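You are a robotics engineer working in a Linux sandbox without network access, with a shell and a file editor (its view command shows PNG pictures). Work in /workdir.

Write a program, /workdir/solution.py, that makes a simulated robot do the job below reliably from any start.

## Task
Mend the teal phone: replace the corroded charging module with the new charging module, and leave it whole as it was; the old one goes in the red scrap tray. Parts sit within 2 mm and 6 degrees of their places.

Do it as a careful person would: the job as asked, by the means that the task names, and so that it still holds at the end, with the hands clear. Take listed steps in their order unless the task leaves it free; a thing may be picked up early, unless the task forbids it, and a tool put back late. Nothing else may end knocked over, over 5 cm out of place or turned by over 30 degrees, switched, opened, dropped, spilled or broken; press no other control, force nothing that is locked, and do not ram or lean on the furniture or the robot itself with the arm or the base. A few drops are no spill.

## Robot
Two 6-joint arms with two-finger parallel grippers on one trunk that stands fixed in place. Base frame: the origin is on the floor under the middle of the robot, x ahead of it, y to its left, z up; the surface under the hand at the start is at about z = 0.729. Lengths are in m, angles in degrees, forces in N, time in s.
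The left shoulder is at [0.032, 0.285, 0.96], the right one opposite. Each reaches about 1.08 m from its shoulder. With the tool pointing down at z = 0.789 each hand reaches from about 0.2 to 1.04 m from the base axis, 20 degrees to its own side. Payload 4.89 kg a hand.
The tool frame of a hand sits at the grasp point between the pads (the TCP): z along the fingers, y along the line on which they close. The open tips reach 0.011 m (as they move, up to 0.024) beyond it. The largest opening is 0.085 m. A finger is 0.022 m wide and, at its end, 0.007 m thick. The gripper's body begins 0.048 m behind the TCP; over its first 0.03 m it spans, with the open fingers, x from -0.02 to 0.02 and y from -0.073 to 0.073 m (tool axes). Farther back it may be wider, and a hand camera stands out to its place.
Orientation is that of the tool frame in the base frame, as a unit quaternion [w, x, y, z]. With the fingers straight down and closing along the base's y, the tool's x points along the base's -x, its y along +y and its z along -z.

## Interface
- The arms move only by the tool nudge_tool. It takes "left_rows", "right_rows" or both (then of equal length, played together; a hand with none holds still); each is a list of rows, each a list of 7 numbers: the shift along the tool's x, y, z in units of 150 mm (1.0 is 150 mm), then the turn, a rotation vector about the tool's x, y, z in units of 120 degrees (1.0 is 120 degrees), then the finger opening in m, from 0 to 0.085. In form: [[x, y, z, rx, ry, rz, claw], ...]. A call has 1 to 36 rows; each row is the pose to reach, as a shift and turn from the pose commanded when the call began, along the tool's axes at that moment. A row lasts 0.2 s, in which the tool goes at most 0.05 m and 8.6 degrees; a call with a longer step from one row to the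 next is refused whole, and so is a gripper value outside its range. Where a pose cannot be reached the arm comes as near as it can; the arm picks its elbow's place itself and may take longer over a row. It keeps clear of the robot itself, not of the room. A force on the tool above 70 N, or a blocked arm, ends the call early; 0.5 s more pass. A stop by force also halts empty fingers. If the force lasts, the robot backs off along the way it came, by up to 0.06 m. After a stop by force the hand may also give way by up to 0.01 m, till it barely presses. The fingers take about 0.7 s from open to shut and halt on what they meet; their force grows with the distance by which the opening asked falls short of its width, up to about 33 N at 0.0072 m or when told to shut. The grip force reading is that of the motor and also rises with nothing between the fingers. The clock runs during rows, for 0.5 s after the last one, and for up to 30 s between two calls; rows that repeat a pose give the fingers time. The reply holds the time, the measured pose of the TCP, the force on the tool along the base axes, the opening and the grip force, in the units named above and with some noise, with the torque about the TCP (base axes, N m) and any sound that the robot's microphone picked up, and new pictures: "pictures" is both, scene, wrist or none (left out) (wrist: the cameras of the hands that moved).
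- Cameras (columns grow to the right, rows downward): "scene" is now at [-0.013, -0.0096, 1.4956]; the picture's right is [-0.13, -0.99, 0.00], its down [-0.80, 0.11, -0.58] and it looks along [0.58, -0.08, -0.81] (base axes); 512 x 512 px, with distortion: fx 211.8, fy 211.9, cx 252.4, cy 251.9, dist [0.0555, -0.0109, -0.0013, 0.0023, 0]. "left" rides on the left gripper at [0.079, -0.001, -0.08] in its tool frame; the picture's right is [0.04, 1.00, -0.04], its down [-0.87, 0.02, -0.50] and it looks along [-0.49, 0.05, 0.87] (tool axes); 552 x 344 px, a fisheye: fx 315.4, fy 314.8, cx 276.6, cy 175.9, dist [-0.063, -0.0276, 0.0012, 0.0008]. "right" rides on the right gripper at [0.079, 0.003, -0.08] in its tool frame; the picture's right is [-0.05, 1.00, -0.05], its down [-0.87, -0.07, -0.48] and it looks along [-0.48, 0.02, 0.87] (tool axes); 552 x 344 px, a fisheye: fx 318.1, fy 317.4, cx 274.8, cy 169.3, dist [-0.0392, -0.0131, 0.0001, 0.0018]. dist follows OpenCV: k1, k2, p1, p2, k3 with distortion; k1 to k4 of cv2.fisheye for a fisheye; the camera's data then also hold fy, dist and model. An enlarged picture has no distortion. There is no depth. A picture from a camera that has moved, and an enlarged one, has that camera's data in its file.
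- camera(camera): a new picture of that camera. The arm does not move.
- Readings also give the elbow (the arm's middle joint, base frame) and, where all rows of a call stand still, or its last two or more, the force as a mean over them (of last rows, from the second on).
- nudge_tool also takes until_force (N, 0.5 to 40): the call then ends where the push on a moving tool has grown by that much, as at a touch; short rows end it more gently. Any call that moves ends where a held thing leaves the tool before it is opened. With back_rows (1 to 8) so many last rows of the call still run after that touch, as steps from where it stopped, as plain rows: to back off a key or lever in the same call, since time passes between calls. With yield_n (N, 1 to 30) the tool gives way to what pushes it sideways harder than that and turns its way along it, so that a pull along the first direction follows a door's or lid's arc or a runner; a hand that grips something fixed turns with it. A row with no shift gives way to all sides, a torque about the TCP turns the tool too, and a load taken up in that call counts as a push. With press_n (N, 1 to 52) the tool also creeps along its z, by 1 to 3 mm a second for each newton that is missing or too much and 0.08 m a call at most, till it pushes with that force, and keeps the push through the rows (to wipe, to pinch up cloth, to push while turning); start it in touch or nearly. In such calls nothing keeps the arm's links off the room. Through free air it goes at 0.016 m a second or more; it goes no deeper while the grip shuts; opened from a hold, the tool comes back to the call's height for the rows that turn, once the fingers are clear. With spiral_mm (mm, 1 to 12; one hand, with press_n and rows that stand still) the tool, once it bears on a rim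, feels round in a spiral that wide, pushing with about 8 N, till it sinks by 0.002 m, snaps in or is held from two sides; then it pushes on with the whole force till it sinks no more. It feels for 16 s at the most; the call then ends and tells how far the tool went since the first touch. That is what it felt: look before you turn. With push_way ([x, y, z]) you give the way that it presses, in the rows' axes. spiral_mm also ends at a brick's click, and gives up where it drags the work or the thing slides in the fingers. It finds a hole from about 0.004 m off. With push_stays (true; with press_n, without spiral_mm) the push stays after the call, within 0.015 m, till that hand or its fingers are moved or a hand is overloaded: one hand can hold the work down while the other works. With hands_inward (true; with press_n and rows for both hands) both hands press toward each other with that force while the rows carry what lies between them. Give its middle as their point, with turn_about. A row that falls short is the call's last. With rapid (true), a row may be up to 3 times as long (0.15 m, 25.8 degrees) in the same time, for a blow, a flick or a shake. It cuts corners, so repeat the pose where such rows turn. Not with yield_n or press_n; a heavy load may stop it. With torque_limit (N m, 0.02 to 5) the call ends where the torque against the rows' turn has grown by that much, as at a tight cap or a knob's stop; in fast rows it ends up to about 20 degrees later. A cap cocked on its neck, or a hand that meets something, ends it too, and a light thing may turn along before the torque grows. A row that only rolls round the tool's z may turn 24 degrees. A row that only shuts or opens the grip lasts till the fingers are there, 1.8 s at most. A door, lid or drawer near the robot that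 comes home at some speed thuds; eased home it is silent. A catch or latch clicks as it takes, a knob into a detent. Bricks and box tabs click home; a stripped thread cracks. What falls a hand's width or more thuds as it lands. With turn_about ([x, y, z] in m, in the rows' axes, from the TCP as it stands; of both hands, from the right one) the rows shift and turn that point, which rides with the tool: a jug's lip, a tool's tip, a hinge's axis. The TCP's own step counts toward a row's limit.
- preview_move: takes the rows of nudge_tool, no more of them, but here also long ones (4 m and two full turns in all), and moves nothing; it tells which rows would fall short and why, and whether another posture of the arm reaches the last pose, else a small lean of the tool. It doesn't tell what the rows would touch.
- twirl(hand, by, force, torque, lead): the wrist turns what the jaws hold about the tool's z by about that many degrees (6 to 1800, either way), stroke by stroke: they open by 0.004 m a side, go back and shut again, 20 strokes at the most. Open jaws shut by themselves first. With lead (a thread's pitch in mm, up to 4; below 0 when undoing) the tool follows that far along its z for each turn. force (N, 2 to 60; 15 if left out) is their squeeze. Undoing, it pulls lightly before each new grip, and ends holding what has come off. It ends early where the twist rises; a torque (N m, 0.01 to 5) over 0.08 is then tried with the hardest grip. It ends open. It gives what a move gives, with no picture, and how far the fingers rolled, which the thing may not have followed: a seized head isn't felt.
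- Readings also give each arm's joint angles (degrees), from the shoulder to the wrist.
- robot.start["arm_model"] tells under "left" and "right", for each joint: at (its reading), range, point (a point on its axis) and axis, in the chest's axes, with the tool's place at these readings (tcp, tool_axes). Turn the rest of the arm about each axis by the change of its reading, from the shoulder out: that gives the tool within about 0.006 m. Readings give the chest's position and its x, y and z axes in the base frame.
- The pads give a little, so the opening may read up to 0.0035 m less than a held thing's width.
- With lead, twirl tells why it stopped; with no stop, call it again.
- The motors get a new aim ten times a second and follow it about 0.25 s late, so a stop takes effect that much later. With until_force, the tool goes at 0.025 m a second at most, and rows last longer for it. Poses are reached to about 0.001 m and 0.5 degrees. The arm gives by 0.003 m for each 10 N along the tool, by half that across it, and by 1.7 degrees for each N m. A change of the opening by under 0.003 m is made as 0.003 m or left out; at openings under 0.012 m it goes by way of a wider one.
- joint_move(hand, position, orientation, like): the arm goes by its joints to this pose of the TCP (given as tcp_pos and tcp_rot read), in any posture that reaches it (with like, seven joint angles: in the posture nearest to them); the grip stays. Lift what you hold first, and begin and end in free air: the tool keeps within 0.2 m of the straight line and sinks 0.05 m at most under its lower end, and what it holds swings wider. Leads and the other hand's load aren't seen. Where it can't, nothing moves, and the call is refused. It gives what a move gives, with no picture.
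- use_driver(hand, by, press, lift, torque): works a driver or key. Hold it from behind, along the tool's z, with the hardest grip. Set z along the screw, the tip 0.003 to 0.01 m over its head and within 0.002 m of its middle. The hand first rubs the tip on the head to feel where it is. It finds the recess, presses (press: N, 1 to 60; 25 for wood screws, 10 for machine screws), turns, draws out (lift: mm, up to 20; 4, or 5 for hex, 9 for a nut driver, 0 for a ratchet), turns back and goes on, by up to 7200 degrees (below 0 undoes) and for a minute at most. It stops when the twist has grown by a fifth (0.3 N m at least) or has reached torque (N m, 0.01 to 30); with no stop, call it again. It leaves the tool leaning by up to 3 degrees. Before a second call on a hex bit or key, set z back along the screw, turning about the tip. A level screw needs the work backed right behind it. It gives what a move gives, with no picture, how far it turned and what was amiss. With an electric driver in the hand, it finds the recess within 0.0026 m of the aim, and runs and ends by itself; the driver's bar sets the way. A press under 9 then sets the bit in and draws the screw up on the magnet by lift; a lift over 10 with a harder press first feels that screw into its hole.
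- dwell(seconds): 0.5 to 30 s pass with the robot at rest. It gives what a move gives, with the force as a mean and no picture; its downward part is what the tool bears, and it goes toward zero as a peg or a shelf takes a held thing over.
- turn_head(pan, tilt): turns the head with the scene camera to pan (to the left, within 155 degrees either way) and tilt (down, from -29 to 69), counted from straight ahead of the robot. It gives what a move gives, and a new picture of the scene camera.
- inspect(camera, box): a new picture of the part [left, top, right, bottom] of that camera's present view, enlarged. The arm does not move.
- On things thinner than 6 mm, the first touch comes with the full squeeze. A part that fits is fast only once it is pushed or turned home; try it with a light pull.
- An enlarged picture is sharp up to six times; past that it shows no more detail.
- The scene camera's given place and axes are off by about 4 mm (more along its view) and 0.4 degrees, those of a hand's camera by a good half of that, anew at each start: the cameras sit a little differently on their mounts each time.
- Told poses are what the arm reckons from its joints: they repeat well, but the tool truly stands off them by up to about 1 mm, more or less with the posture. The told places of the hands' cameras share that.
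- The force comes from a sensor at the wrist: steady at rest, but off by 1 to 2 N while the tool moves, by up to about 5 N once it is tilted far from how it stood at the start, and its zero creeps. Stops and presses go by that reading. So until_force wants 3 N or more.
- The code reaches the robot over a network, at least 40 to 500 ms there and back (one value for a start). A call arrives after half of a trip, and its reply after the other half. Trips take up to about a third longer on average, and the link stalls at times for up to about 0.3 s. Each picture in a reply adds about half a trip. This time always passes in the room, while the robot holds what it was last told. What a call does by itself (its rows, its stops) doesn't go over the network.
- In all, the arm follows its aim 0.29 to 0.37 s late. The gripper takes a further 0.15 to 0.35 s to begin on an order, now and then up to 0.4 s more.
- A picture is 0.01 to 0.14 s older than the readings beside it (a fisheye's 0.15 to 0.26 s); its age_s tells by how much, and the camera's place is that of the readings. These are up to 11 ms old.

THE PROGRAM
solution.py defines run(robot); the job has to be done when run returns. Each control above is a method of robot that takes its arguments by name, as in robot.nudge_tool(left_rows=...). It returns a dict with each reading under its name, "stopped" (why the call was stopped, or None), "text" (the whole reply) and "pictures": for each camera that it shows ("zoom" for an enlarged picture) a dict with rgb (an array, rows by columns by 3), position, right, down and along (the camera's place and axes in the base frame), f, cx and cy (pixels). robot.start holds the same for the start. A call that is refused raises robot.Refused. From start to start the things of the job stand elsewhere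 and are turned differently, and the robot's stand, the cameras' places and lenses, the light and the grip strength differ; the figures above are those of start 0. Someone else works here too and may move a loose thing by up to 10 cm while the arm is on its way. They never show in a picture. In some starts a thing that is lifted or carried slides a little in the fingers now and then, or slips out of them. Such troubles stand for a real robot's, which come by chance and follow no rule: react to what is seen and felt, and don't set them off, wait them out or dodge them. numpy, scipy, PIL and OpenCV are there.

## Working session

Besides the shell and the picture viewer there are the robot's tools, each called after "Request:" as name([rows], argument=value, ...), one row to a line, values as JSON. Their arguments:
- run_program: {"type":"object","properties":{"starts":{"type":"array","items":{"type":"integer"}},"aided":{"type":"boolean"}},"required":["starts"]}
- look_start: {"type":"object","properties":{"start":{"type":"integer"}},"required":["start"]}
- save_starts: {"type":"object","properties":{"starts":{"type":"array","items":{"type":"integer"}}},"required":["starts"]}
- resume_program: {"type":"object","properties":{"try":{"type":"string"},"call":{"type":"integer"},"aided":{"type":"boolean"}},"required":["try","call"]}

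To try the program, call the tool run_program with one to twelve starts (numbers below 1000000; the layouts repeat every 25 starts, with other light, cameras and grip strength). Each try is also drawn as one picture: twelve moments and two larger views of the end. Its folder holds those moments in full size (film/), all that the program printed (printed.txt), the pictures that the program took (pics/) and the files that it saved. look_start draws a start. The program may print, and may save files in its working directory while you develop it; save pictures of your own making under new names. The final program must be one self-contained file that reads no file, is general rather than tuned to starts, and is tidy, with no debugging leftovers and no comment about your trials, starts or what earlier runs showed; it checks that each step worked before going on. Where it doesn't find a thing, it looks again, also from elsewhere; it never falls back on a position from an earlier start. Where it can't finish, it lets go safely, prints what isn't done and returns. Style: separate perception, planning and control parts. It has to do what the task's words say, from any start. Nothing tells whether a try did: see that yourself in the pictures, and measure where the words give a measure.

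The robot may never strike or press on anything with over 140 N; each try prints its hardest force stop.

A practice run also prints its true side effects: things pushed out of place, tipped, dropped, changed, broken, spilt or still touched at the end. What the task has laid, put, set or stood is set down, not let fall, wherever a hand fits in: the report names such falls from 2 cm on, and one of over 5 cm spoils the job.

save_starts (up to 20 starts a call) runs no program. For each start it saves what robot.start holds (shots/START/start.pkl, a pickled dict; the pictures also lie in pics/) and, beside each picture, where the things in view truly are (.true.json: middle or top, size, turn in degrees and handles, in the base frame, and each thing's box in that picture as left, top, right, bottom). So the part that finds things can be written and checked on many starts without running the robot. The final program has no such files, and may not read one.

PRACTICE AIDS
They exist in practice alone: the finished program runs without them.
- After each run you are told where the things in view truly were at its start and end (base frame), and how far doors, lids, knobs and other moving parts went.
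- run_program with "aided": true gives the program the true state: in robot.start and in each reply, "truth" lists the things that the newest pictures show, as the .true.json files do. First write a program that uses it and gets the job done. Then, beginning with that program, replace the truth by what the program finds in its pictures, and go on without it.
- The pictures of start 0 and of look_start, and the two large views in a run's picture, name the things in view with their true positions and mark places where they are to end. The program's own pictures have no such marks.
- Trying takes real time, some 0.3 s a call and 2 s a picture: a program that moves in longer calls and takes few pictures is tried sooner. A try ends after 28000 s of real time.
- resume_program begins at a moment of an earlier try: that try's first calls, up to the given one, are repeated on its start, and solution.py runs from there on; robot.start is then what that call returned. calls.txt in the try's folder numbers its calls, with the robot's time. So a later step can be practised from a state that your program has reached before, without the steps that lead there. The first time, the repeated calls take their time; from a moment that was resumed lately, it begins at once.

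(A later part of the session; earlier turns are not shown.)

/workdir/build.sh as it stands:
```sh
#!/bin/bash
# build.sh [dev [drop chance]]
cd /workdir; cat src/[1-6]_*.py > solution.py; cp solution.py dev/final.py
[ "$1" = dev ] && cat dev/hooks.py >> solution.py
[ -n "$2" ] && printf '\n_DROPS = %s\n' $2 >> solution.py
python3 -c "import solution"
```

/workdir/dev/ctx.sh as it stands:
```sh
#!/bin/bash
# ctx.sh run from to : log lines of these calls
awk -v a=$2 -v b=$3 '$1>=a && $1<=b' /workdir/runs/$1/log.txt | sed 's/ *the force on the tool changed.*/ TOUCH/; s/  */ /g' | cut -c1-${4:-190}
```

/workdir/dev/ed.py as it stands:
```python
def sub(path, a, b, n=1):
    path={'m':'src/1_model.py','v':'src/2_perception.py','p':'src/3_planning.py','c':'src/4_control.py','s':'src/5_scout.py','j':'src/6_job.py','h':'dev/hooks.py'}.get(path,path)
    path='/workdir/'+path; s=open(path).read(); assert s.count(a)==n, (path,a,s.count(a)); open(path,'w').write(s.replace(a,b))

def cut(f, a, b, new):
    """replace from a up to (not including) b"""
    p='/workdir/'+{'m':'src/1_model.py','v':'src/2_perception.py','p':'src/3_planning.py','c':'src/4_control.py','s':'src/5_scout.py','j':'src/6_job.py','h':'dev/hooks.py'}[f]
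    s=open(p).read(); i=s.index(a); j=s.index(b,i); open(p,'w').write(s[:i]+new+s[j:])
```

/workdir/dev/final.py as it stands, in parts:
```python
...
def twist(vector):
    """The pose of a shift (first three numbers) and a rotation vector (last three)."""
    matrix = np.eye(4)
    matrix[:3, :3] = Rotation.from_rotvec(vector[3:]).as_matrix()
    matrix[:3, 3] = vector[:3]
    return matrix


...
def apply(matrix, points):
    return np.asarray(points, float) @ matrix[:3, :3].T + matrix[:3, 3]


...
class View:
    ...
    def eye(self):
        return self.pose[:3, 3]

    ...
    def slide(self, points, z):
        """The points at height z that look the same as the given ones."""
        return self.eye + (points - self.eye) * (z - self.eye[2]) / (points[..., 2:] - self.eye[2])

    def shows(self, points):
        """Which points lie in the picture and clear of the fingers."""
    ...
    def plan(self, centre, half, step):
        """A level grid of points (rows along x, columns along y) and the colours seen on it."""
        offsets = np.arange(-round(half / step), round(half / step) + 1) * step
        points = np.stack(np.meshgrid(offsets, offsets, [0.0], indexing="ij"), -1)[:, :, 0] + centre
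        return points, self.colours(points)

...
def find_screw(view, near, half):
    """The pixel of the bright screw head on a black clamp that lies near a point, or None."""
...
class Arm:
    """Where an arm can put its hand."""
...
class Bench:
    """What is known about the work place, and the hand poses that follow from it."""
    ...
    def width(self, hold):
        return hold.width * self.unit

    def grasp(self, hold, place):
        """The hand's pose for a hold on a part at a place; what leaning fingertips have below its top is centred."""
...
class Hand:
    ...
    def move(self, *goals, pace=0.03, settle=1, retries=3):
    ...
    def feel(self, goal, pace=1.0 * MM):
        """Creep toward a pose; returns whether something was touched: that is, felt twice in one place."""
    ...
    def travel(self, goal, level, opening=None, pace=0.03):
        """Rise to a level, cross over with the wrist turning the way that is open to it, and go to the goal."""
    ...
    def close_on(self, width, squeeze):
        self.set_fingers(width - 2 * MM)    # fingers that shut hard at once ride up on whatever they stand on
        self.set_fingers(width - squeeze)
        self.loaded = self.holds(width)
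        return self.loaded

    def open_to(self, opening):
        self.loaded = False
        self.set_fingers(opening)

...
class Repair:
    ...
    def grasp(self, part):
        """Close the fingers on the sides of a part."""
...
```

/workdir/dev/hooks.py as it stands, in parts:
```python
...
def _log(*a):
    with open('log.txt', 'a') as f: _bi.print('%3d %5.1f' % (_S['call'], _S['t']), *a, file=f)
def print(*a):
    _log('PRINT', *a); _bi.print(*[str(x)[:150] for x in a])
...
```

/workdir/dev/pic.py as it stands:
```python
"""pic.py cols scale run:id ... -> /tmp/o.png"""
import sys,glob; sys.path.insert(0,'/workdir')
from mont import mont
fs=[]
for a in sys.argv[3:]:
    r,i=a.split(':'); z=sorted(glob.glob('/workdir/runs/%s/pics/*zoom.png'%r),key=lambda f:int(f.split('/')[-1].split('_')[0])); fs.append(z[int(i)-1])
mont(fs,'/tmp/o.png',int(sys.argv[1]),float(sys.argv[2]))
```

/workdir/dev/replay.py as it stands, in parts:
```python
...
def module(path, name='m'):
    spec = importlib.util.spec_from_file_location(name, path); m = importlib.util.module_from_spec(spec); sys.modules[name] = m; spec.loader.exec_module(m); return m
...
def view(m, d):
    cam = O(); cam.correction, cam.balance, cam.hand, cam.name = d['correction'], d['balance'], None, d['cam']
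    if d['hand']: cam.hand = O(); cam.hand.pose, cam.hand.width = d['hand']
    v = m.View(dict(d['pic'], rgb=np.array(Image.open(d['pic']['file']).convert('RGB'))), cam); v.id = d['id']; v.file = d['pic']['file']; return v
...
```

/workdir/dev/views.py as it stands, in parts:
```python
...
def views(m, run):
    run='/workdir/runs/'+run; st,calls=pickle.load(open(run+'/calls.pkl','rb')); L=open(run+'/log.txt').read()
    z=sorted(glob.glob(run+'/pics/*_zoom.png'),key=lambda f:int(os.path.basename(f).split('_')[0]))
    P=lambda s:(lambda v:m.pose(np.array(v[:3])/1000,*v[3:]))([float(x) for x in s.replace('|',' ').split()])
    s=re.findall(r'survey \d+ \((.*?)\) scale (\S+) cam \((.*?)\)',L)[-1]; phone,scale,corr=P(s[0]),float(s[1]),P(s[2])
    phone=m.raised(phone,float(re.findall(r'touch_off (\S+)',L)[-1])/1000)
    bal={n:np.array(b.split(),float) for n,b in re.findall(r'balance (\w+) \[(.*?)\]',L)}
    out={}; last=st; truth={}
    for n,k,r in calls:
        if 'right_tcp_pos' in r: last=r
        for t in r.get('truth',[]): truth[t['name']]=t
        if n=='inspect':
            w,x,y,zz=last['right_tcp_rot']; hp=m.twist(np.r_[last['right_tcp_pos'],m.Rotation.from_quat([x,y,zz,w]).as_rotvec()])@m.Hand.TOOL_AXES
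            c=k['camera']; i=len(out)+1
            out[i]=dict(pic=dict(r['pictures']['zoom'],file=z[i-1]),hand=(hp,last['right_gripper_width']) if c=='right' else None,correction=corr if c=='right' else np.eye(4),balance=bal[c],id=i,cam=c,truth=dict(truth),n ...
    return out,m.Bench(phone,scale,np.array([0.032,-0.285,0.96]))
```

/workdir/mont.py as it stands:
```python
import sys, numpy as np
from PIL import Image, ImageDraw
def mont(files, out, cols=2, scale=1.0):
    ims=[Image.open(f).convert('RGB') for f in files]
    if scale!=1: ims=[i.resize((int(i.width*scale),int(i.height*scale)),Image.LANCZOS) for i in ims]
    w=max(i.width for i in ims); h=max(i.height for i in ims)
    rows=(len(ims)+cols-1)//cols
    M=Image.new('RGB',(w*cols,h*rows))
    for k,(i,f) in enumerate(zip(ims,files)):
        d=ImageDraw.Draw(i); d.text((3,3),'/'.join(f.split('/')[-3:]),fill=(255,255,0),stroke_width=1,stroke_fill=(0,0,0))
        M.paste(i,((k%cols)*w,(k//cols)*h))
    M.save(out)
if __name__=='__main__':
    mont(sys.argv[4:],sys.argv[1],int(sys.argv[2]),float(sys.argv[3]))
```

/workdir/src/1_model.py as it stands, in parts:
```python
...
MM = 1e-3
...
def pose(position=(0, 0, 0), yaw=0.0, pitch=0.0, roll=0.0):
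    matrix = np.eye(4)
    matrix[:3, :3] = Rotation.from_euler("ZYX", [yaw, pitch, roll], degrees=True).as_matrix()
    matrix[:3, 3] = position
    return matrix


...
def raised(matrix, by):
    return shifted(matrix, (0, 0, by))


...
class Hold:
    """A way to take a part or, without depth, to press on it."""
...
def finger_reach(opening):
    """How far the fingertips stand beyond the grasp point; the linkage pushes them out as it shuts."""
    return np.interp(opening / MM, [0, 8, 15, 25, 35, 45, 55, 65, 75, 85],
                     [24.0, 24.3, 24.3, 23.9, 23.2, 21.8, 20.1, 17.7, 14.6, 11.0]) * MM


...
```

```bash
cd /workdir && dev/ctx.sh 041_start38 610 634 130 | cut -c1-130 | grep -vE "err .* w 0.0/0.0 g 25"; for r in 041_start63 041_start88 038_start13 041_start61 041_start64 041_start178; do echo $r; awk '/== put_in new/{f=1} /== put_in link/{f=0} f&&/rest|proud|snap/{print} f&&/-lower/{g=1} f&&g&&/ fit /{print}' runs/$r/log.txt | sed 's/  */ /g' | cut -c1-110; done; python3 dev/pic.py 3 0.7 041_start38:177 041_start38:180 041_start38:183
```

```text
610 1470.0 mvL tip (-48.1 0.6 14.4 | -0.1 -0.0 -0.1) err [ 0.34 -0.05 0.28] w 37.5/32.8 g 21 f [-0.7 0.4 0.3] 
611 1470.0 fit new module [185] score 0.96 seat (-1.0 0.7 13.4 | 0.0 0.4 0.1) chg (-0.7 0.7 1.0 | 0.0 0.4 0.1) 
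611 1470.0 slide new module (-0.7 0.7 1.0 | 0.0 0.4 0.1)
611 1470.0 -lower
612 1471.8 mvL tip (-47.1 0.6 14.7 | 0.1 -0.5 -0.1) err [ 0.02 -0.76 -0.13] w 37.5/32.8 g 20 f [-0.6 0.6 0.5] 
613 1473.7 mvL F tip (-47.1 0.7 6.0 | 0.1 -0.5 -0.1) err [ 0.02 -0.86 0.2 ] w 37.5/32.8 g 20 f [-0.5 0.1 1. ] 
614 1475.6 mvL F tip (-47.8 0.8 3.1 | -0.2 -0.5 -0.1) err [ 0.72 -0.96 0. ] w 37.5/32.8 g 20 f [-1.2 0.9 1.4] : TOUCH
615 1477.0 mvL F tip (-47.9 0.8 3.1 | -0.2 -0.3 -0.1) err [ 0.72 -0.96 0. ] w 37.5/32.8 g 20 f [-1. 1.2 1.5] : TOUCH
615 1477.0 rest 0.9
616 1479.1 mvL tip (-46.7 0.1 4.1 | -0.1 -0.5 -0.1) err [-0.38 -0.16 -0.2 ] w 42.8/42.8 g 0 f [-0.1 0.4 0.7] 
617 1480.5 mvL tip (-47.0 -0.1 20.5 | -0.1 -0.5 -0.1) err [-0.08 -0.06 0.16] w 42.8/42.8 g 0 f [0.1 0. 0. ] 
618 1483.6 mvL tip (-48.1 1.3 32.3 | -0.1 -0.0 -0.1) err [-0.42 -0.39 -0.4 ] w 54.1/53.8 g 0 f [-0.2 -0.3 0.2] 
619 1483.6 fit new module [186] score 0.98 seat (-1.0 1.0 1.8 | -0.3 0.5 -0.1) chg (-0.2 0.1 -0.2 | -0.2 0.4 -0.1) 
619 1483.6 -press_home new module
620 1487.5 mvL tip (-47.9 0.4 11.2 | -0.1 -0.0 -0.1) err [ 0.11 -0.45 0.17] w 0.0/0.0 g 28 f [-0.1 -0.4 0.5] 
622 1491.7 mvL F tip (-48.0 0.3 6.6 | -0.1 -0.0 -0.1) err [ 0.18 -0.26 0.01] w 0.0/0.0 g 26 f [-0.1 0.4 2. ] : TOUCH
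622 1491.7 proud 1.2
632 1509.1 mvL tip (-48.2 0.6 8.2 | -0.1 0.0 0.1) err [ 0.38 -0.46 0.41] w 0.0/0.0 g 28 f [-0.2 0. 0.8] 
634 1513.2 proud -0.2
041_start63
137 303.3 rest 0.8
141 309.4 fit new module [30] score 0.98 seat (0.1 -0.1 1.3 | 0.0 0.5 -0.2) chg (0.3 0.4 -0.7 | -0.1 0.1 0.0) 
144 317.1 proud 1.3
150 326.6 mvL tip (-47.9 -0.1 5.1 | 0.2 -0.2 -0.1) err [ -1.15 0.49 -10.5 ] w 0.0/0.0 g 29 f [-4. 2.3 19.8] he
153 332.9 proud 0.0
041_start88
138 269.9 rest 0.7
142 275.4 fit new module [30] score 0.97 seat (-0.6 -0.0 1.5 | -0.0 0.4 0.1) chg (0.1 0.2 -0.4 | 0.2 0.5 0.2) 
145 282.7 proud 1.4
151 290.8 mvL tip (-47.2 -0.2 5.2 | 0.0 -0.4 -0.2) err [ -1.29 0.21 -10.5 ] w 0.0/0.0 g 29 f [-2.5 -0.3 19.7] 
154 296.5 proud 0.1
038_start13
192 353.6 rest 0.3
196 358.6 fit new module [36] score 0.98 seat (-0.5 0.1 1.8 | 0.2 0.5 -0.0) chg (0.2 0.5 0.3 | 0.0 0.4 0.2) 
200 366.4 proud 1.1
206 373.9 mvL tip (-47.8 -0.3 4.7 | 0.0 -0.1 0.0) err [ -1.15 0.31 -10.3 ] w 0.0/0.0 g 26 f [-2.7 2.4 20.7] he
209 379.2 proud 0.0
041_start61
136 307.9 rest 0.3
140 314.5 fit new module [30] score 0.88 seat (0.0 -0.0 1.1 | 0.2 0.4 0.1) chg (0.1 0.2 -0.4 | 0.1 0.3 0.2) 
143 322.4 proud 1.3
148 330.4 mvL tip (-49.3 0.2 5.3 | 0.2 -0.2 -0.1) err [-0.84 0.32 -8.6 ] w 0.0/0.0 g 33 f [-1.7 1.2 17.9] hear
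151 336.6 proud 0.2
041_start64
136 274.3 rest 0.7
140 280.1 fit new module [29] score 0.98 seat (-0.8 0.5 2.2 | -0.3 0.6 -0.2) chg (-0.3 0.1 0.3 | -0.3 0.6 -0.4
143 287.4 proud 1.3
149 296.1 mvL tip (-49.0 -0.1 5.2 | 0.1 -0.4 0.0) err [ -0.85 0.53 -10.5 ] w 0.0/0.0 g 27 f [-2.9 0.1 23.9] he
152 302.0 proud 0.2
041_start178
133 307.1 rest 0.6
137 313.6 fit new module [28] score 0.97 seat (-0.1 0.3 1.2 | -0.1 0.5 0.0) chg (-0.2 0.3 -0.6 | 0.3 0.4 0.2) 
140 322.4 proud 1.5
144 329.2 mv tip (-49.3 0.3 5.5 | 0.1 -0.3 -0.0) err [-0.84 -0.39 -6.4 ] w 0.0/0.0 g 23 f [-2. -2.7 14.4] hear
147 335.6 proud 0.1
```

View /tmp/o.png

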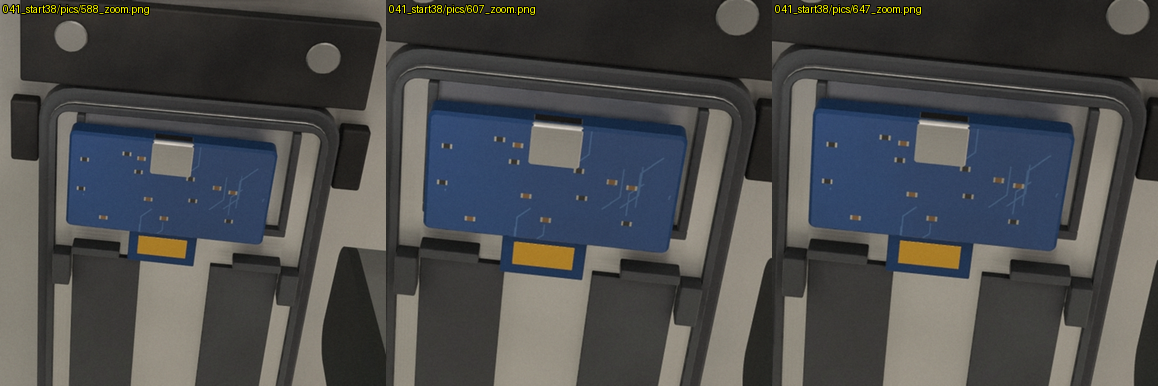

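```bash
cd /workdir && grep -E "survey|touch_off|no screw" runs/041_start38/log.txt | cut -c1-150 | tail -12; for r in 38 63 88; do echo $r; grep survey runs/041_start$r/log.txt | tail -1 | cut -c1-150;  grep -A3 -E "== (take_out|scrap)" runs/041_start$r/log.txt | grep " fit " | head -5 | cut -c1-100; done; grep -B1 "press_home" runs/041_start38/log.txt | grep " fit " | cut -c1-100; grep survey runs/038_start13/log.txt | tail -1
```

```text
 18  38.9   no screw 6 [942.56 150.48 752.1 ]
 18  38.9   survey 10 (868.4 131.9 752.4 | -3.3 0.0 0.0) scale 0.9052 cam (3.1 0.1 -0.2 | 0.0 0.0 -0.0) miss 0.020
 20  43.5   no screw 4 [794.35 113.4  752.45]
 20  43.5   no screw 4 [796.95 158.77 752.45]
 20  43.5   no screw 4 [939.85 105.08 752.45]
 20  43.5   no screw 4 [942.44 150.45 752.45]
 20  43.5   no screw 6 [939.85 105.08 752.45]
 20  43.5   no screw 6 [942.44 150.45 752.45]
 20  43.5   no screw 8 [794.35 113.4  752.45]
 20  43.5   no screw 8 [796.95 158.77 752.45]
 20  43.5   survey 12 (868.4 131.9 750.7 | -3.4 0.0 0.0) scale 0.9045 cam (3.8 -0.4 1.5 | 0.1 -0.1 0.1) miss 0.020
 24  53.7   touch_off 1.51 None
38
 20  43.5   survey 12 (868.4 131.9 750.7 | -3.4 0.0 0.0) scale 0.9045 cam (3.8 -0.4 1.5 | 0.1 -0.1 0.1) miss 0.020
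 28  68.2   fit back cover [10] score 0.97 seat (-0.2 -0.0 0.0 | -0.0 -0.2 -0.1) chg (-0.2 -0.0 0.0 
 44 102.9   fit battery [12] score 0.92 seat (-1.3 0.9 0.2 | -0.1 -0.1 -0.0) chg (-1.3 0.9 0.2 | -0.
 60 137.6   fit speaker box [14] score 0.98 seat (-1.1 1.0 -0.4 | -0.1 -0.5 0.0) chg (-1.1 1.0 -0.4 
 76 172.9   fit link strip [16] score 0.95 seat (-1.3 1.0 -0.1 | -0.1 -0.3 -0.0) chg (-1.3 1.0 -0.1 
 92 209.1   fit corroded module [18] score 0.96 seat (-1.4 0.7 0.5 | -0.0 0.0 -0.6) chg (-1.4 0.7 0.
63
 20  43.5   survey 12 (867.8 129.4 752.4 | -3.7 0.0 0.0) scale 0.9032 cam (2.1 0.7 2.3 | -0.2 0.4 0.2) miss 0.031
 28  68.8   fit back cover [10] score 0.97 seat (-0.3 -0.0 -0.1 | -0.0 -0.1 -0.1) chg (-0.3 -0.0 -0.
 44 103.0   fit battery [12] score 0.91 seat (-0.1 0.0 0.1 | -0.0 0.1 -0.2) chg (-0.1 0.0 0.1 | -0.0
 60 136.4   fit speaker box [14] score 0.99 seat (0.6 -0.3 -1.1 | -0.3 -0.8 -0.5) chg (0.6 -0.3 -1.1
 76 171.4   fit link strip [16] score 0.97 seat (-0.2 0.0 -0.1 | 0.0 -0.2 -0.2) chg (-0.2 0.0 -0.1 |
 92 207.3   fit corroded module [18] score 0.90 seat (-0.1 -0.3 0.3 | 0.0 -0.2 -0.9) chg (-0.1 -0.3 
88
 20  37.8   survey 13 (867.6 130.1 754.3 | -3.6 0.0 0.0) scale 0.8978 cam (-1.9 1.1 0.9 | 0.0 0.0 -0.1) miss 0.029
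 28  61.7   fit back cover [10] score 0.95 seat (0.2 -0.2 -0.2 | 0.0 -0.3 0.1) chg (0.2 -0.2 -0.2 | 
 44  91.8   fit battery [12] score 0.92 seat (-0.5 -0.1 -0.2 | 0.0 -0.0 0.2) chg (-0.5 -0.1 -0.2 | 0
 60 121.9   fit speaker box [14] score 0.99 seat (-0.5 0.1 -0.5 | -0.0 -0.5 0.1) chg (-0.5 0.1 -0.5 
 76 152.3   fit link strip [16] score 0.84 seat (-0.3 -0.1 -0.6 | 0.0 -0.5 0.2) chg (-0.3 -0.1 -0.6 
 92 184.0   fit corroded module [18] score 0.97 seat (-0.7 -0.1 0.4 | 0.1 0.2 -0.3) chg (-0.7 -0.1 0
564 1373.7   fit new module [182] score 0.97 seat (0.4 -0.3 2.2 | -0.2 -0.2 0.1) chg (0.1 -0.3 -0.6 
619 1483.6   fit new module [186] score 0.98 seat (-1.0 1.0 1.8 | -0.3 0.5 -0.1) chg (-0.2 0.1 -0.2 
653 1550.3   fit link strip [189] score 0.94 seat (-0.5 0.8 1.3 | 0.2 0.0 0.3) chg (-0.1 -0.0 -0.1 |
683 1612.9   fit speaker box [192] score 0.98 seat (-0.4 0.5 1.0 | -0.5 -0.4 0.1) chg (0.0 -0.3 -0.9
714 1674.3   fit battery [195] score 0.94 seat (-0.6 0.6 1.6 | -0.0 -0.1 -0.0) chg (0.1 0.2 -0.1 | 0
745 1738.3   fit back cover [198] score 0.95 seat (-0.3 0.3 1.4 | -0.1 -0.1 -0.1) chg (-0.1 -0.1 0.4
 20  36.3   survey 12 (867.8 130.0 750.6 | -3.6 0.0 0.0) scale 0.9028 cam (1.1 0.4 1.3 | -0.1 0.4 0.1) miss 0.023
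```

```bash
cd /workdir && cat dev/replay.py | head -60; dev/ctx.sh 041_start38 29 36 150;  dev/ctx.sh 041_start63 29 35 150
```

```text
"""Offline replay of a recorded run: cases(run) -> list of fit/search inputs usable with the current source."""
import pickle, glob, sys, os, importlib.util, numpy as np, cv2, tempfile
from PIL import Image
np.set_printoptions(precision=2, suppress=True, linewidth=220)
def module(path, name='m'):
    spec = importlib.util.spec_from_file_location(name, path); m = importlib.util.module_from_spec(spec); sys.modules[name] = m; spec.loader.exec_module(m); return m
class End(BaseException): pass
class Fake:
    class Refused(Exception): pass
    def __init__(s, run):
        st, s.calls = pickle.load(open(run + '/calls.pkl', 'rb')); s.i = 0
        s.zooms = sorted(glob.glob(run + '/pics/*_zoom.png'), key=lambda f: int(os.path.basename(f).split('_')[0])); s.z = 0
        s.start = s.fill(st)
    def fill(s, r):
        r = dict(r); r['pictures'] = {k: dict(v) for k, v in r['pictures'].items()}
        for k, p in r['pictures'].items():
            if k == 'zoom':
                p['file'] = s.zooms[s.z]; p['rgb'] = np.array(Image.open(s.zooms[s.z]).convert('RGB')); s.z += 1
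            else: p['rgb'] = np.zeros(p['rgb'], np.uint8)
        return r
    def __getattr__(s, n):
        def f(**k):
            if s.i >= len(s.calls): raise End()
            m, _, r = s.calls[s.i]; s.i += 1
            assert m == n, (m, n, s.i)
            if isinstance(r, str): raise s.Refused(r)
            return s.fill(r)
        return f
def cases(run):
    run = os.path.abspath(run); cache = run + '/cases.pkl'
    if os.path.exists(cache): return pickle.load(open(cache, 'rb'))
    m = module(run + '/solution.py', 'old'); out = []; m._DROPS = 0
    init = m.View.__init__
    def vinit(v, picture, camera, *a, **k):
        init(v, picture, camera, *a, **k); v.pic = {k: x for k, x in picture.items() if k != 'rgb'}
        v.handstate = (camera.hand.pose, camera.hand.width) if camera.hand else None
    m.View.__init__ = vinit
    vd = lambda v: dict(pic=v.pic, hand=v.handstate, correction=v.camera.correction.copy(), balance=v.camera.balance.copy(), id=v.id, cam=v.camera.name)
    def rec(name):
        old = getattr(m, name)
        def new(views, *a, **k):
            r = old(views, *a, **k); b = m._S['rep'].bench
            p = m._name(a[0]) if isinstance(a[0], m.Shape) else None
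            t = m._S['truth'].get(m._TN[p.name]) if p else None
            fr = sys._getframe(1); callers = []
            while fr is not None: callers.append(fr.f_code.co_name); fr = fr.f_back
            out.append(dict(kind=name, run=os.path.basename(run), call=m._S['call'], views=[vd(v) for v in (views if isinstance(views, list) else [views])], part=p.name if p else None,
                            args=[x for x in a if not isinstance(x, m.Shape)], kw=k, scale=b.scale if b else None, phone=b.phone if b else None, callers=[c for c in callers if c not in ('new', '<genexpr>', '<listcomp>')][:4],
                            truth=t[0] if t else None, fresh=bool(t) and t[1] == m._S['call'], alltruth={k: v[0] for k, v in m._S['truth'].items()},
                            pose=getattr(r, 'pose', None), score=getattr(r, 'score', None)))
            return r
        setattr(m, name, new)
    for n in ('fit', 'search', 'find_tray', 'find_screw', 'find_free_mat'):
        if hasattr(m, n): rec(n)
    cwd = os.getcwd(); os.chdir(tempfile.mkdtemp()); so = sys.stdout; sys.stdout = open(os.devnull, 'w')
    try: m._run(m._Robot(Fake(run)))
    except End: pass
    finally: os.chdir(cwd); sys.stdout = so
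    pickle.dump(out, open(cache, 'wb')); return out
class O: pass
 29 71.1 mvL tip (0.4 0.5 24.5 | -0.2 -0.0 0.0) err [-0.42 -0.47 0.26] w 63.9/63.9 g 0 f [0. 0.3 0.6] 
 30 72.7 mvL F tip (0.4 0.5 17.0 | -0.2 -0.0 0.0) err [-0.42 -0.47 0.03] w 63.9/63.9 g 0 f [-0.3 0.7 0.4] 
 31 75.6 mvL F tip (0.4 0.7 4.9 | -0.2 -0.0 0.0) err [-0.42 -0.67 0.13] w 63.9/63.9 g 0 f [ 0.1 -0.1 0.4] 
 32 77.9 mvL tip (0.3 0.0 3.3 | -0.1 -0.0 -0.2) err [-0.32 -0.07 -0.07] w 56.4/54.9 g 21 f [ 0.3 -2.8 0.3] 
 33 79.5 mvL tip (0.3 0.0 3.3 | -0.1 -0.0 -0.2) err [-0.32 -0.07 -0.07] w 56.4/51.9 g 20 f [ 0.4 -2.6 0.5] 
 33 79.5 hold Hold(width=62.9, depth=9.0, at=(0, 0), yaw=0.0, play=7.0, tight=False, lean=0)
 34 82.0 mvL tip (0.4 0.9 19.2 | -0.1 -0.0 -0.1) err [-0.42 -0.97 0.03] w 56.4/51.9 g 20 f [ 0.5 0.3 -0.3] heard: pop 
 34 82.0 -carry
 35 85.7 mvL tip (-220.1 -8.3 16.8 | -0.1 -0.0 -0.1) err [ 0.5 -0.7 0.07] w 56.4/51.9 g 20 f [ 0.1 -0.1 0. ] 
 36 85.7 fit back cover [11] score 0.97 seat (-220.3 -8.2 13.3 | -0.0 0.0 0.0) chg (0.1 0.1 -0.2 | -0.0 0.0 -0.1) 
 36 85.7 slide back cover (0.1 0.1 -0.2 | -0.0 0.0 -0.1)
 36 85.7 -lower
 29 71.6 mvL tip (0.5 0.2 24.6 | 0.2 -0.0 0.0) err [-0.46 -0.15 0.15] w 63.9/63.8 g 0 f [-0.8 0.6 0.1] 
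 30 73.2 mvL F tip (-0.1 0.1 17.0 | 0.2 -0.0 0.0) err [ 0.14 -0.15 0.06] w 63.9/63.8 g 0 f [-0.5 0. 0.4] 
 31 76.0 mvL F tip (-0.3 0.1 4.9 | 0.2 -0.0 0.0) err [ 0.34 -0.15 0.16] w 63.9/63.8 g 0 f [-0.5 0.3 0.1] 
 32 78.3 mvL tip (-0.3 0.2 3.3 | 0.2 -0.0 0.0) err [ 0.24 -0.25 -0.04] w 56.4/54.8 g 18 f [-0.2 0.1 0.5] 
 33 79.9 mvL tip (-0.3 0.2 3.3 | 0.2 -0.0 0.0) err [ 0.24 -0.25 -0.04] w 56.4/51.8 g 18 f [-0.2 0.2 0.5] 
 33 79.9 hold Hold(width=62.9, depth=9.0, at=(0, 0), yaw=0.0, play=7.0, tight=False, lean=0)
 34 82.3 mvL tip (-0.0 0.1 19.7 | 0.2 -0.0 0.0) err [ 0.04 -0.05 -0.44] w 56.4/51.8 g 18 f [-0.4 0. -0.9] heard: pop 
 34 82.3 -carry
 35 86.1 mvL tip (-220.1 -6.4 17.4 | 0.2 -0.0 0.0) err [-0.2 -0.7 -0.55] w 56.4/51.8 g 17 f [-0.1 -0.1 -0.3] 
```

```bash
cd /workdir && PYTHONPATH=dev python3 - <<'E'
from ed import sub
sub('dev/views.py',"w,x,y,zz=last['right_tcp_rot']; hp=m.twist(np.r_[last['right_tcp_pos'],","c=k['camera']; sd='right' if c=='scene' else c\n            w,x,y,zz=last[sd+'_tcp_rot']; hp=m.twist(np.r_[last[sd+'_tcp_pos'],")
sub('dev/views.py',"hand=(hp,last['right_gripper_width']) if c=='right' else None,correction=corr if c=='right' else np.eye(4)","hand=(hp,last[sd+'_gripper_width']) if c!='scene' else None,correction=corr if c!='scene' else np.eye(4)")
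sub('dev/views.py',"m.Bench(phone,scale,np.array([0.032,-0.285,0.96]))","m.Bench(phone,scale,m.Arm(np.array([0.06,0.42 if 'hand left' in L else -0.42,0.96])))")
E
sed -n 60,90p dev/replay.py; cat > dev/screws_later.py <<'E'
import sys; sys.path.insert(0,'/workdir/dev')
from views import *
m=module('/workdir/dev/final.py')
for run in sys.argv[1:]:
    V,b=views(m,run); print(run)
    for i,d in V.items():
        if d['cam']=='scene' or i<8: continue
        v=view(m,d); out=[]
        for s in m.SCREWS:
            p=m.apply(b.phone,s*b.unit)
            if not v.shows(p[None])[0]: continue
            px=m.find_screw(v,p,0.006)
            if px is not None:
                ray=m.apply(v.pose,np.r_[(px-v.centre)/v.focal,1]); q=v.slide(ray,p[2]); out.append('%s:%s'%(np.sign(s[:2]).astype(int),((q-p)@b.phone[:3,:3])[:2].round(4)*1000))
        if out: print('  ',i,*out)
E
python3 dev/screws_later.py 041_start38 041_start63 | cut -c1-140 | awk 'NR<14 || NR>40'
```

```text
class O: pass
def view(m, d):
    cam = O(); cam.correction, cam.balance, cam.hand, cam.name = d['correction'], d['balance'], None, d['cam']
    if d['hand']: cam.hand = O(); cam.hand.pose, cam.hand.width = d['hand']
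    v = m.View(dict(d['pic'], rgb=np.array(Image.open(d['pic']['file']).convert('RGB'))), cam); v.id = d['id']; v.file = d['pic']['file']; return v
def part(m, name): return next(p for p in m.OTHER_SIDE if p.name == name)
def ps(T):
    from scipy.spatial.transform import Rotation
    return '(%5.1f %5.1f %5.1f |%5.1f %4.1f %4.1f)' % (*(T[:3, 3] * 1000), *Rotation.from_matrix(T[:3, :3]).as_euler('ZYX', degrees=True))
def draw(m, v, shape, poses, k=1):
    im = np.array(Image.open(v.file).convert('RGB')); im = cv2.resize(im, None, fx=k, fy=k)
    for T, c in zip(poses, ((0, 255, 0), (255, 0, 255), (0, 255, 255))):
        for p in v.project(m.apply(T, shape.points)): cv2.circle(im, tuple(int(x) for x in ((p + .5) * k - .5) * 16), 24, c, -1, cv2.LINE_AA, 4)
    return im
041_start38
   8 [ 1 -1]:[-1.1  0.3] [1 1]:[-1.  -0.1]
   14 [-1 -1]:[-2.   1.3] [-1  1]:[-1.9  0.8]
   20 [-1 -1]:[-1.  -0.1] [-1  1]:[-0.9 -0.5] [ 1 -1]:[-2.1 -0.3] [1 1]:[-2.1 -0.6]
   22 [-1 -1]:[-0.9  0.4] [-1  1]:[-0.8 -0. ] [ 1 -1]:[-2.1  0.1]
   50 [-1 -1]:[-1.3  1.1] [-1  1]:[-1.2  0.6]
   51 [-1  1]:[-1.3  0.3]
   55 [ 1 -1]:[-2.9 -0.4]
   58 [ 1 -1]:[-2.6 -0.1]
   77 [-1 -1]:[-2.   2.1] [-1  1]:[-1.9  1.7]
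   78 [-1 -1]:[-1.4  0.7]
   84 [ 1 -1]:[-2.6 -0.1]
   99 [-1 -1]:[-2.  1.] [-1  1]:[-1.9  0.5] [1 1]:[-3.   0.2]
   192 [-1 -1]:[-1.2  1.1] [-1  1]:[-1.3  0.6]
   197 [-1  1]:[-0.8  0.5]
   200 [ 1 -1]:[-1.  -0.4]
041_start63
   8 [ 1 -1]:[0.2 0.1] [1 1]:[0.3 0.2]
   14 [-1 -1]:[ 0.1 -0. ] [-1  1]:[0.1 0.1]
   35 [-1 -1]:[ 0.4 -0.1] [-1  1]:[0.5 0.1]
   36 [-1 -1]:[0.3 0.1] [-1  1]:[0.3 0.3]
```

```bash
cd /workdir && cat > dev/reg.py <<'E'
import sys; sys.path.insert(0,'/workdir/dev')
from views import *
m=module('/workdir/dev/final.py')
for run in sys.argv[1:]:
    V,b=views(m,run); print(run)
    S=[i for i,d in V.items() if d['cam']=='scene']
    ref=view(m,V[S[1]])
    for i in S[2:][:int(os.environ.get('N',6))]:
        v=view(m,V[i]); out=[]
        for name,c,h in (('clampN',(-88,0,0),0.016),('clampF',(88,0,0),0.016),('rails',(0,150,-21),0.06),('leaflet',(330,0,-21),0.06)):
            c=m.apply(b.phone,np.array(c)*b.unit)
            def im(v):
                g,rgb=v.plan(c,0.06,0.5e-3); k=int((0.06-h)/0.5e-3); sl=slice(k,len(g)-k)
                return (rgb.mean(2)[sl]).astype(np.float32), v.shows(g[sl]).all()
            (a,sa),(bb,sb)=im(ref),im(v)
            if not(sa and sb): continue
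            try: cc,W=cv2.findTransformECC(a,bb,np.eye(2,3,dtype=np.float32),cv2.MOTION_TRANSLATION); out.append('%s %s(%.2f)'%(name,(W[::-1,2]*0.5).round(1),cc))
            except cv2.error: pass
        print('  ',i,*out)
E
python3 dev/reg.py 041_start38 041_start63 041_start64 041_start61 041_start178
```

```text
041_start38
   3 clampN [ 0.3 -0.2](0.99) clampF [ 0.1 -0.3](0.99) rails [ 0.2 -0.8](0.99) leaflet [-0.3 -0.1](1.00)
   9 clampN [ 0.3 -0.1](1.00) clampF [0.1 0. ](0.99) rails [ 0.2 -0.3](0.99) leaflet [-0.1 -0.1](0.99)
   23 clampN [-1.9  1.3](0.98) clampF [-2.9  1.1](0.96) rails [ 0.2 -0.3](0.99) leaflet [-0.1 -0.1](0.99)
   35 clampN [-1.9  1.4](0.98) clampF [-3.2  1.2](0.96) rails [ 0.2 -0.2](0.98) leaflet [-0.1 -0.1](0.99)
   40
   41
041_start63
   3 clampN [-0.4 -0.1](0.99) clampF [-0.8  0.2](0.99) rails [-0.7 -0.4](0.99) leaflet [-1.  -0.2](1.00)
   9 clampN [-0.6  0. ](0.99) clampF [-0.8  0.2](0.98) rails [-0.7 -0.1](0.98) leaflet [-1.5 -0.1](1.00)
   25 clampN [-1.  0.](0.99) clampF [-2.9  0.1](0.94) rails [-0.7 -0.3](0.99) leaflet [-1.5 -0. ](1.00)
   26
041_start64
   3 clampN [-0.4 -0.3](1.00) clampF [-0.4 -0.1](0.99) rails [-0.1 -1.4](0.99) leaflet [-0.3 -0.5](0.99)
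   9 clampN [ 0.1 -0.1](0.99) clampF [0. 0.](1.00) rails [ 0.  -0.2](0.99) leaflet [ 0.  -0.3](1.00)
   24 clampN [-2.5 -0.5](0.92) clampF [-1.  -0.3](0.98) rails [ 0.  -0.1](1.00) leaflet [-0.  -0.3](1.00)
   25 clampN [-3.1 -1. ](0.91)
041_start61
   3 clampN [-0.1  0.1](0.98) clampF [-0.1  0. ](1.00) rails [-0.   0.2](0.99) leaflet [ 0.2 -0.1](0.99)
   9 clampN [-0.   0.1](0.99) clampF [0. 0.](1.00) rails [ 0.1 -0.1](0.98) leaflet [ 0.1 -0. ](1.00)
   25 clampN [-0.   0.4](0.99) clampF [-0.2  0.5](0.86) rails [ 0.1 -0.1](0.98) leaflet [ 0.1 -0. ](1.00)
   26
041_start178
   3 clampN [-0.3 -0.4](1.00) clampF [-0.1 -0.4](1.00) rails [-0.2 -0.6](0.98) leaflet [-0.5 -0.5](0.98)
   9 clampN [-0.1 -0.3](0.99) clampF [-0.2 -0.4](1.00) rails [-0.3  0.1](0.99) leaflet [-0.3 -0.5](0.97)
   23 clampN [-0.2 -0.4](0.98) clampF [-2.  -0.3](0.94) rails [-0.3  0.1](0.99) leaflet [-0.3 -0.5](0.97)
   24
```

```bash
cd /workdir && cat > dev/g2.py <<'E'
def go(r):
    b, h = r.bench, r.hand
    hold = Hold(62.9, 5.0); place = b.phone @ pose((0, 0, 2.7 * b.unit))
    w, g = b.width(hold), b.grasp(hold, place)
    h.travel(raised(g, 0.012), b.travel_level, w + 8 * MM)
    h.feel(g, pace=1.5 * MM)
    _log('RES', h.close_on(w, 10 * MM)); h.loaded = False
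    z0 = h.pose[2, 3]
    for i in range(12):
        h.move(raised(h.aim, 1.5 * MM), pace=0.8 * MM)
        if h.pose[2, 3] > z0 + 3 * MM: break
    h.feel(raised(g, -3 * MM))
    h.open_to(w + 8 * MM)
    # push the plate sideways
    p = b.phone @ pose((0, 57.5 * b.unit + 0.014, -12 * b.unit + finger_reach(0)))
    h.travel(raised(p, 0.03), b.travel_level, 0)
    h.feel(p, pace=3 * MM)
    _log('PUSH'); h.feel(p @ pose((0, -0.012, 0))); y0 = h.pose[1, 3]
    for i in range(10):
        h.move(h.aim @ pose((0, -MM, 0)), pace=0.5 * MM)
        if h.pose[1, 3] < y0 - 3 * MM: break
    h.move(p)
E
python3 dev/resume.py 038_start13:92 dev/g2.py
```

```text
038_start13 real call 92
```

Request:
resume_program(try="038_start13", call=92)

```text
start 13: the program ran to its end; ended at 230 s after 33 calls; force stops 0; side effects: none; picture: runs/042_start13/film.png
truly, at the start (base frame, m): charging module middle [0.846, -0.008, 0.743], turned -85.0 degrees; teal back cover middle [0.868, 0.13, 0.757], turned -94.0 degrees; scrap top [0.926, -0.091, 0.737], turned -103.0 degrees; phone holder middle [0.868, 0.13, 0.742], turned -94.0 degrees; port repair parts board middle [0.9, 0.125, 0.733], turned -85.0 degrees
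truly, at the end (base frame, m): phone body middle [0.867, 0.127, 0.754], turned -94.0 degrees; charging module middle [0.846, -0.01, 0.743], turned -85.0 degrees; link strip middle [0.578, 0.27, 0.728], turned -94.0 degrees; speaker box middle [0.671, 0.272, 0.729], turned -94.0 degrees; flat battery middle [0.69, 0.023, 0.728], turned -94.0 degrees; teal back cover middle [0.645, 0.149, 0.731], turned -94.0 degrees; corroded charging module middle [0.824, 0.13, 0.755], turned -94.0 degrees; scrap top [0.926, -0.093, 0.737], turned -103.0 degrees
The phone is mended and the corroded module lies in the scrap tray.
```

```bash
cd /workdir && dev/ctx.sh 042_start13 0 60 140
```

```text
 1 178.8 mvL tip (0.1 0.8 12.0 | 0.4 0.1 0.3) err [-0.2 -0.7 0.15] w 65.7/64.8 g 0 f [0.4 0. 0.3] 
 2 181.3 mvL F tip (-0.1 0.8 0.3 | -0.1 0.1 0.3) err [-0. -0.7 -0.15] w 65.7/64.8 g 0 f [0.9 0.1 0. ] 
 3 183.2 mvL tip (0.4 0.1 0.0 | -0.1 0.0 0.1) err [-0.4 0. -3.05] w 52.0/54.8 g 4 f [-1.5 0.5 6.1] 
 4 184.6 mvL tip (0.9 -0.2 2.0 | -0.1 -0.2 0.0) err [-0.8 0.2 -5.95] w 46.4/46.8 g 2 f [-1.2 0.7 10.5] 
 4 184.6 RES False
 5 185.9 mvL tip (0.9 -0.1 2.0 | -0.1 -0.3 0.0) err [-0.8 0.2 -4.45] w 46.4/46.8 g 2 f [0.8 0.4 8.9] 
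 6 187.2 mvL tip (0.9 -0.2 2.1 | -0.1 -0.2 0.0) err [-0.8 0.2 -3.05] w 46.4/46.8 g 2 f [1.9 0.2 5.2] 
 7 188.5 mvL tip (0.8 -0.2 2.1 | -0.1 -0.2 0.0) err [-0.7 0.2 -1.65] w 46.0/46.8 g 1 f [2.1 0. 3.6] 
 8 189.8 mvL tip (0.2 -0.1 2.2 | -0.1 -0.0 0.0) err [-0.2 0.1 -0.25] w 46.0/46.8 g 1 f [0.5 0. 0.4] 
 9 190.3 mvL tip (0.3 -0.1 2.2 | -0.1 -0.0 0.0) err [0. 0. 0.] w 46.0/46.8 g 0 f [0.5 0.1 0.1] : the held thing left the tool; the comman
 10 191.6 mvL tip (0.1 0.1 3.4 | -0.1 0.0 0.1) err [-0.1 -0.1 0.05] w 46.0/46.8 g 0 f [ 0.6 0.3 -0.1] 
 11 192.9 mvL tip (0.4 -0.1 5.1 | -0.1 0.0 0.1) err [-0.4 0.2 -0.15] w 46.0/46.8 g 0 f [ 0.5 0. -0.3] 
 12 194.7 mvL F tip (0.3 0.0 2.2 | -0.1 -0.0 0.0) err [-0.3 0. 0. ] w 46.0/46.8 g 0 f [0.5 0.3 0.5] : TOUCH
 13 196.0 mvL F tip (0.2 0.0 2.2 | -0.1 -0.0 0.0) err [-0.2 0. 0. ] w 46.0/46.8 g 1 f [0.4 0.3 0.8] : TOUCH
 14 197.7 mvL tip (0.2 0.0 6.1 | -0.1 -0.0 0.0) err [-0.2 0. 0. ] w 64.7/64.8 g 0 f [0.2 0.4 0.2] 
 15 198.6 mvL tip (-0.1 -0.0 24.7 | -0.1 -0.0 0.0) err [0.1 0. 0.24] w 64.7/64.8 g 0 f [ 0.6 0. -0.2] 
 16 201.9 mvL tip (0.0 65.8 18.7 | -0.1 -0.0 0.0) err [0. 0.09 0.42] w 0.0/0.0 g 21 f [0.3 0. 0.1] 
 17 204.8 mvL F tip (0.0 65.4 -10.8 | -0.1 -0.0 0.0) err [ 0. 0.49 -0.08] w 0.0/0.0 g 22 f [0.6 0.2 0. ] 
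 17 204.8 PUSH
 18 206.7 mvL F tip (0.3 62.7 -10.6 | -0.1 0.0 0.1) err [-0.3 0.02 -0.28] w 0.0/0.0 g 21 f [0.8 0.9 0.4] : TOUCH
 19 208.0 mvL F tip (0.3 62.7 -10.6 | -0.1 0.0 0.1) err [-0.3 0.02 -0.28] w 0.0/0.0 g 22 f [0.7 1. 0.6] : TOUCH
 20 209.3 mvL tip (0.3 62.6 -10.6 | -0.1 0.0 0.2) err [-0.36 -0.88 -0.28] w 0.0/0.0 g 21 f [0.6 2.5 0.2] 
 21 210.6 mvL tip (0.3 62.7 -10.6 | -0.1 0.0 0.3) err [-0.42 -1.88 -0.28] w 0.0/0.0 g 21 f [0.1 4.7 0.3] 
 22 211.9 mvL tip (0.3 62.6 -10.6 | -0.1 0.0 0.3) err [-0.49 -2.78 -0.28] w 0.0/0.0 g 21 f [-0.3 7. 0.6] 
 23 213.2 mvL tip (0.3 62.5 -10.5 | -0.1 0.0 0.5) err [-0.55 -3.67 -0.38] w 0.0/0.0 g 22 f [-0.5 9.2 0.5] 
 24 214.4 mvL tip (0.3 62.5 -10.5 | -0.1 0.1 0.6) err [-0.61 -4.57 -0.38] w 0.0/0.0 g 22 f [-1. 11.5 1.2] 
 25 215.7 mvL tip (0.3 62.4 -10.5 | -0.1 0.1 0.7) err [-0.67 -5.47 -0.38] w 0.0/0.0 g 21 f [-1.8 13.7 0.9] 
 26 217.0 mvL tip (-0.0 61.5 -10.1 | 0.0 0.0 0.7) err [-0.34 -5.57 -0.78] w 0.0/0.0 g 21 f [ 1.6 13.6 1.2] 
 27 218.3 mvL tip (-0.0 61.4 -10.1 | 0.0 0.0 0.7) err [-0.4 -6.47 -0.78] w 0.0/0.0 g 21 f [ 1.6 13.7 1.1] 
 28 219.6 mvL tip (0.3 60.4 -10.0 | 0.0 0.0 0.8) err [-0.66 -6.36 -0.88] w 0.0/0.0 g 21 f [ 0.9 15.2 2.5] 
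 29 220.8 mvL tip (0.5 59.6 -10.0 | 0.0 0.0 0.8) err [-0.92 -6.56 -0.88] w 0.0/0.0 g 21 f [ 1.1 15.1 2. ] 
 30 221.9 mvL tip (-0.2 65.7 -11.0 | -0.1 -0.0 0.0) err [0.2 0.19 0.12] w 0.0/0.0 g 21 f [0.9 0.3 0. ] 
 30 221.9 PRINT The phone is mended and the corroded module lies in the scrap tray.
 30 221.9 -let_go
 31 223.2 mvL tip (-0.2 65.7 -11.1 | -0.1 -0.0 0.0) err [0.2 0.19 0.22] w 0.0/0.0 g 21 f [ 0.9 -0.1 0.3] 
 32 224.5 mvL tip (-0.1 65.7 9.0 | -0.1 -0.0 0.0) err [-0.1 0. -0.1] w 0.0/0.0 g 21 f [ 0.7 0.2 -0.2] 
 33 230.0 mvL tip (-438.4 153.2 424.1 | 3.2 -0.2 -0.1) err [ 0.3 -0.3 0.5] w 0.0/0.0 g 21 f [ 0.5 0.3 -0.2] 
 33 230.0 real 45 s cpu 0 s pics 0
```

```bash
cd /workdir && cat > dev/g2.py <<'E'
def go(r):
    b, h = r.bench, r.hand
    for hold, z in ((Hold(70.8, 4.5, (-80.4, 0)), 0), (Hold(60, 7.0, (-20, 0)), 2.7)):
        place = b.phone @ pose((0, 0, z * b.unit))
        w, g = b.width(hold), b.grasp(hold, place)
        h.travel(raised(g, 0.012), b.travel_level, w + 6 * MM)
        h.feel(g, pace=1.5 * MM)
        _log('RES', h.close_on(w, 10 * MM)); h.loaded = False
        z0 = h.pose[2, 3]
        for i in range(14):
            h.move(raised(h.aim, 1.5 * MM), pace=0.8 * MM)
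            if h.pose[2, 3] > z0 + 4 * MM: break
        h.feel(raised(g, -3 * MM))
        h.open_to(w + 8 * MM)
E
python3 dev/resume.py 038_start13:92 dev/g2.py
```

```text
038_start13 real call 92
```

Request:
resume_program(try="038_start13", call=92)

```text
start 13: the program ran to its end; ended at 228 s after 31 calls; force stops 0; side effects: none; picture: runs/043_start13/film.png
truly, at the start (base frame, m): charging module middle [0.846, -0.008, 0.743], turned -85.0 degrees; teal back cover middle [0.868, 0.13, 0.757], turned -94.0 degrees; scrap top [0.926, -0.091, 0.737], turned -103.0 degrees; phone holder middle [0.868, 0.13, 0.742], turned -94.0 degrees; port repair parts board middle [0.9, 0.125, 0.733], turned -85.0 degrees
truly, at the end (base frame, m): phone body middle [0.866, 0.13, 0.754], turned -94.0 degrees; charging module middle [0.846, -0.008, 0.743], turned -85.0 degrees; link strip middle [0.578, 0.27, 0.728], turned -94.0 degrees; speaker box middle [0.671, 0.272, 0.729], turned -94.0 degrees; flat battery middle [0.69, 0.023, 0.728], turned -94.0 degrees; teal back cover middle [0.645, 0.149, 0.731], turned -94.0 degrees; corroded charging module middle [0.823, 0.133, 0.755], turned -94.0 degrees; scrap top [0.926, -0.091, 0.737], turned -103.0 degrees
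The phone is mended and the corroded module lies in the scrap tray.
```

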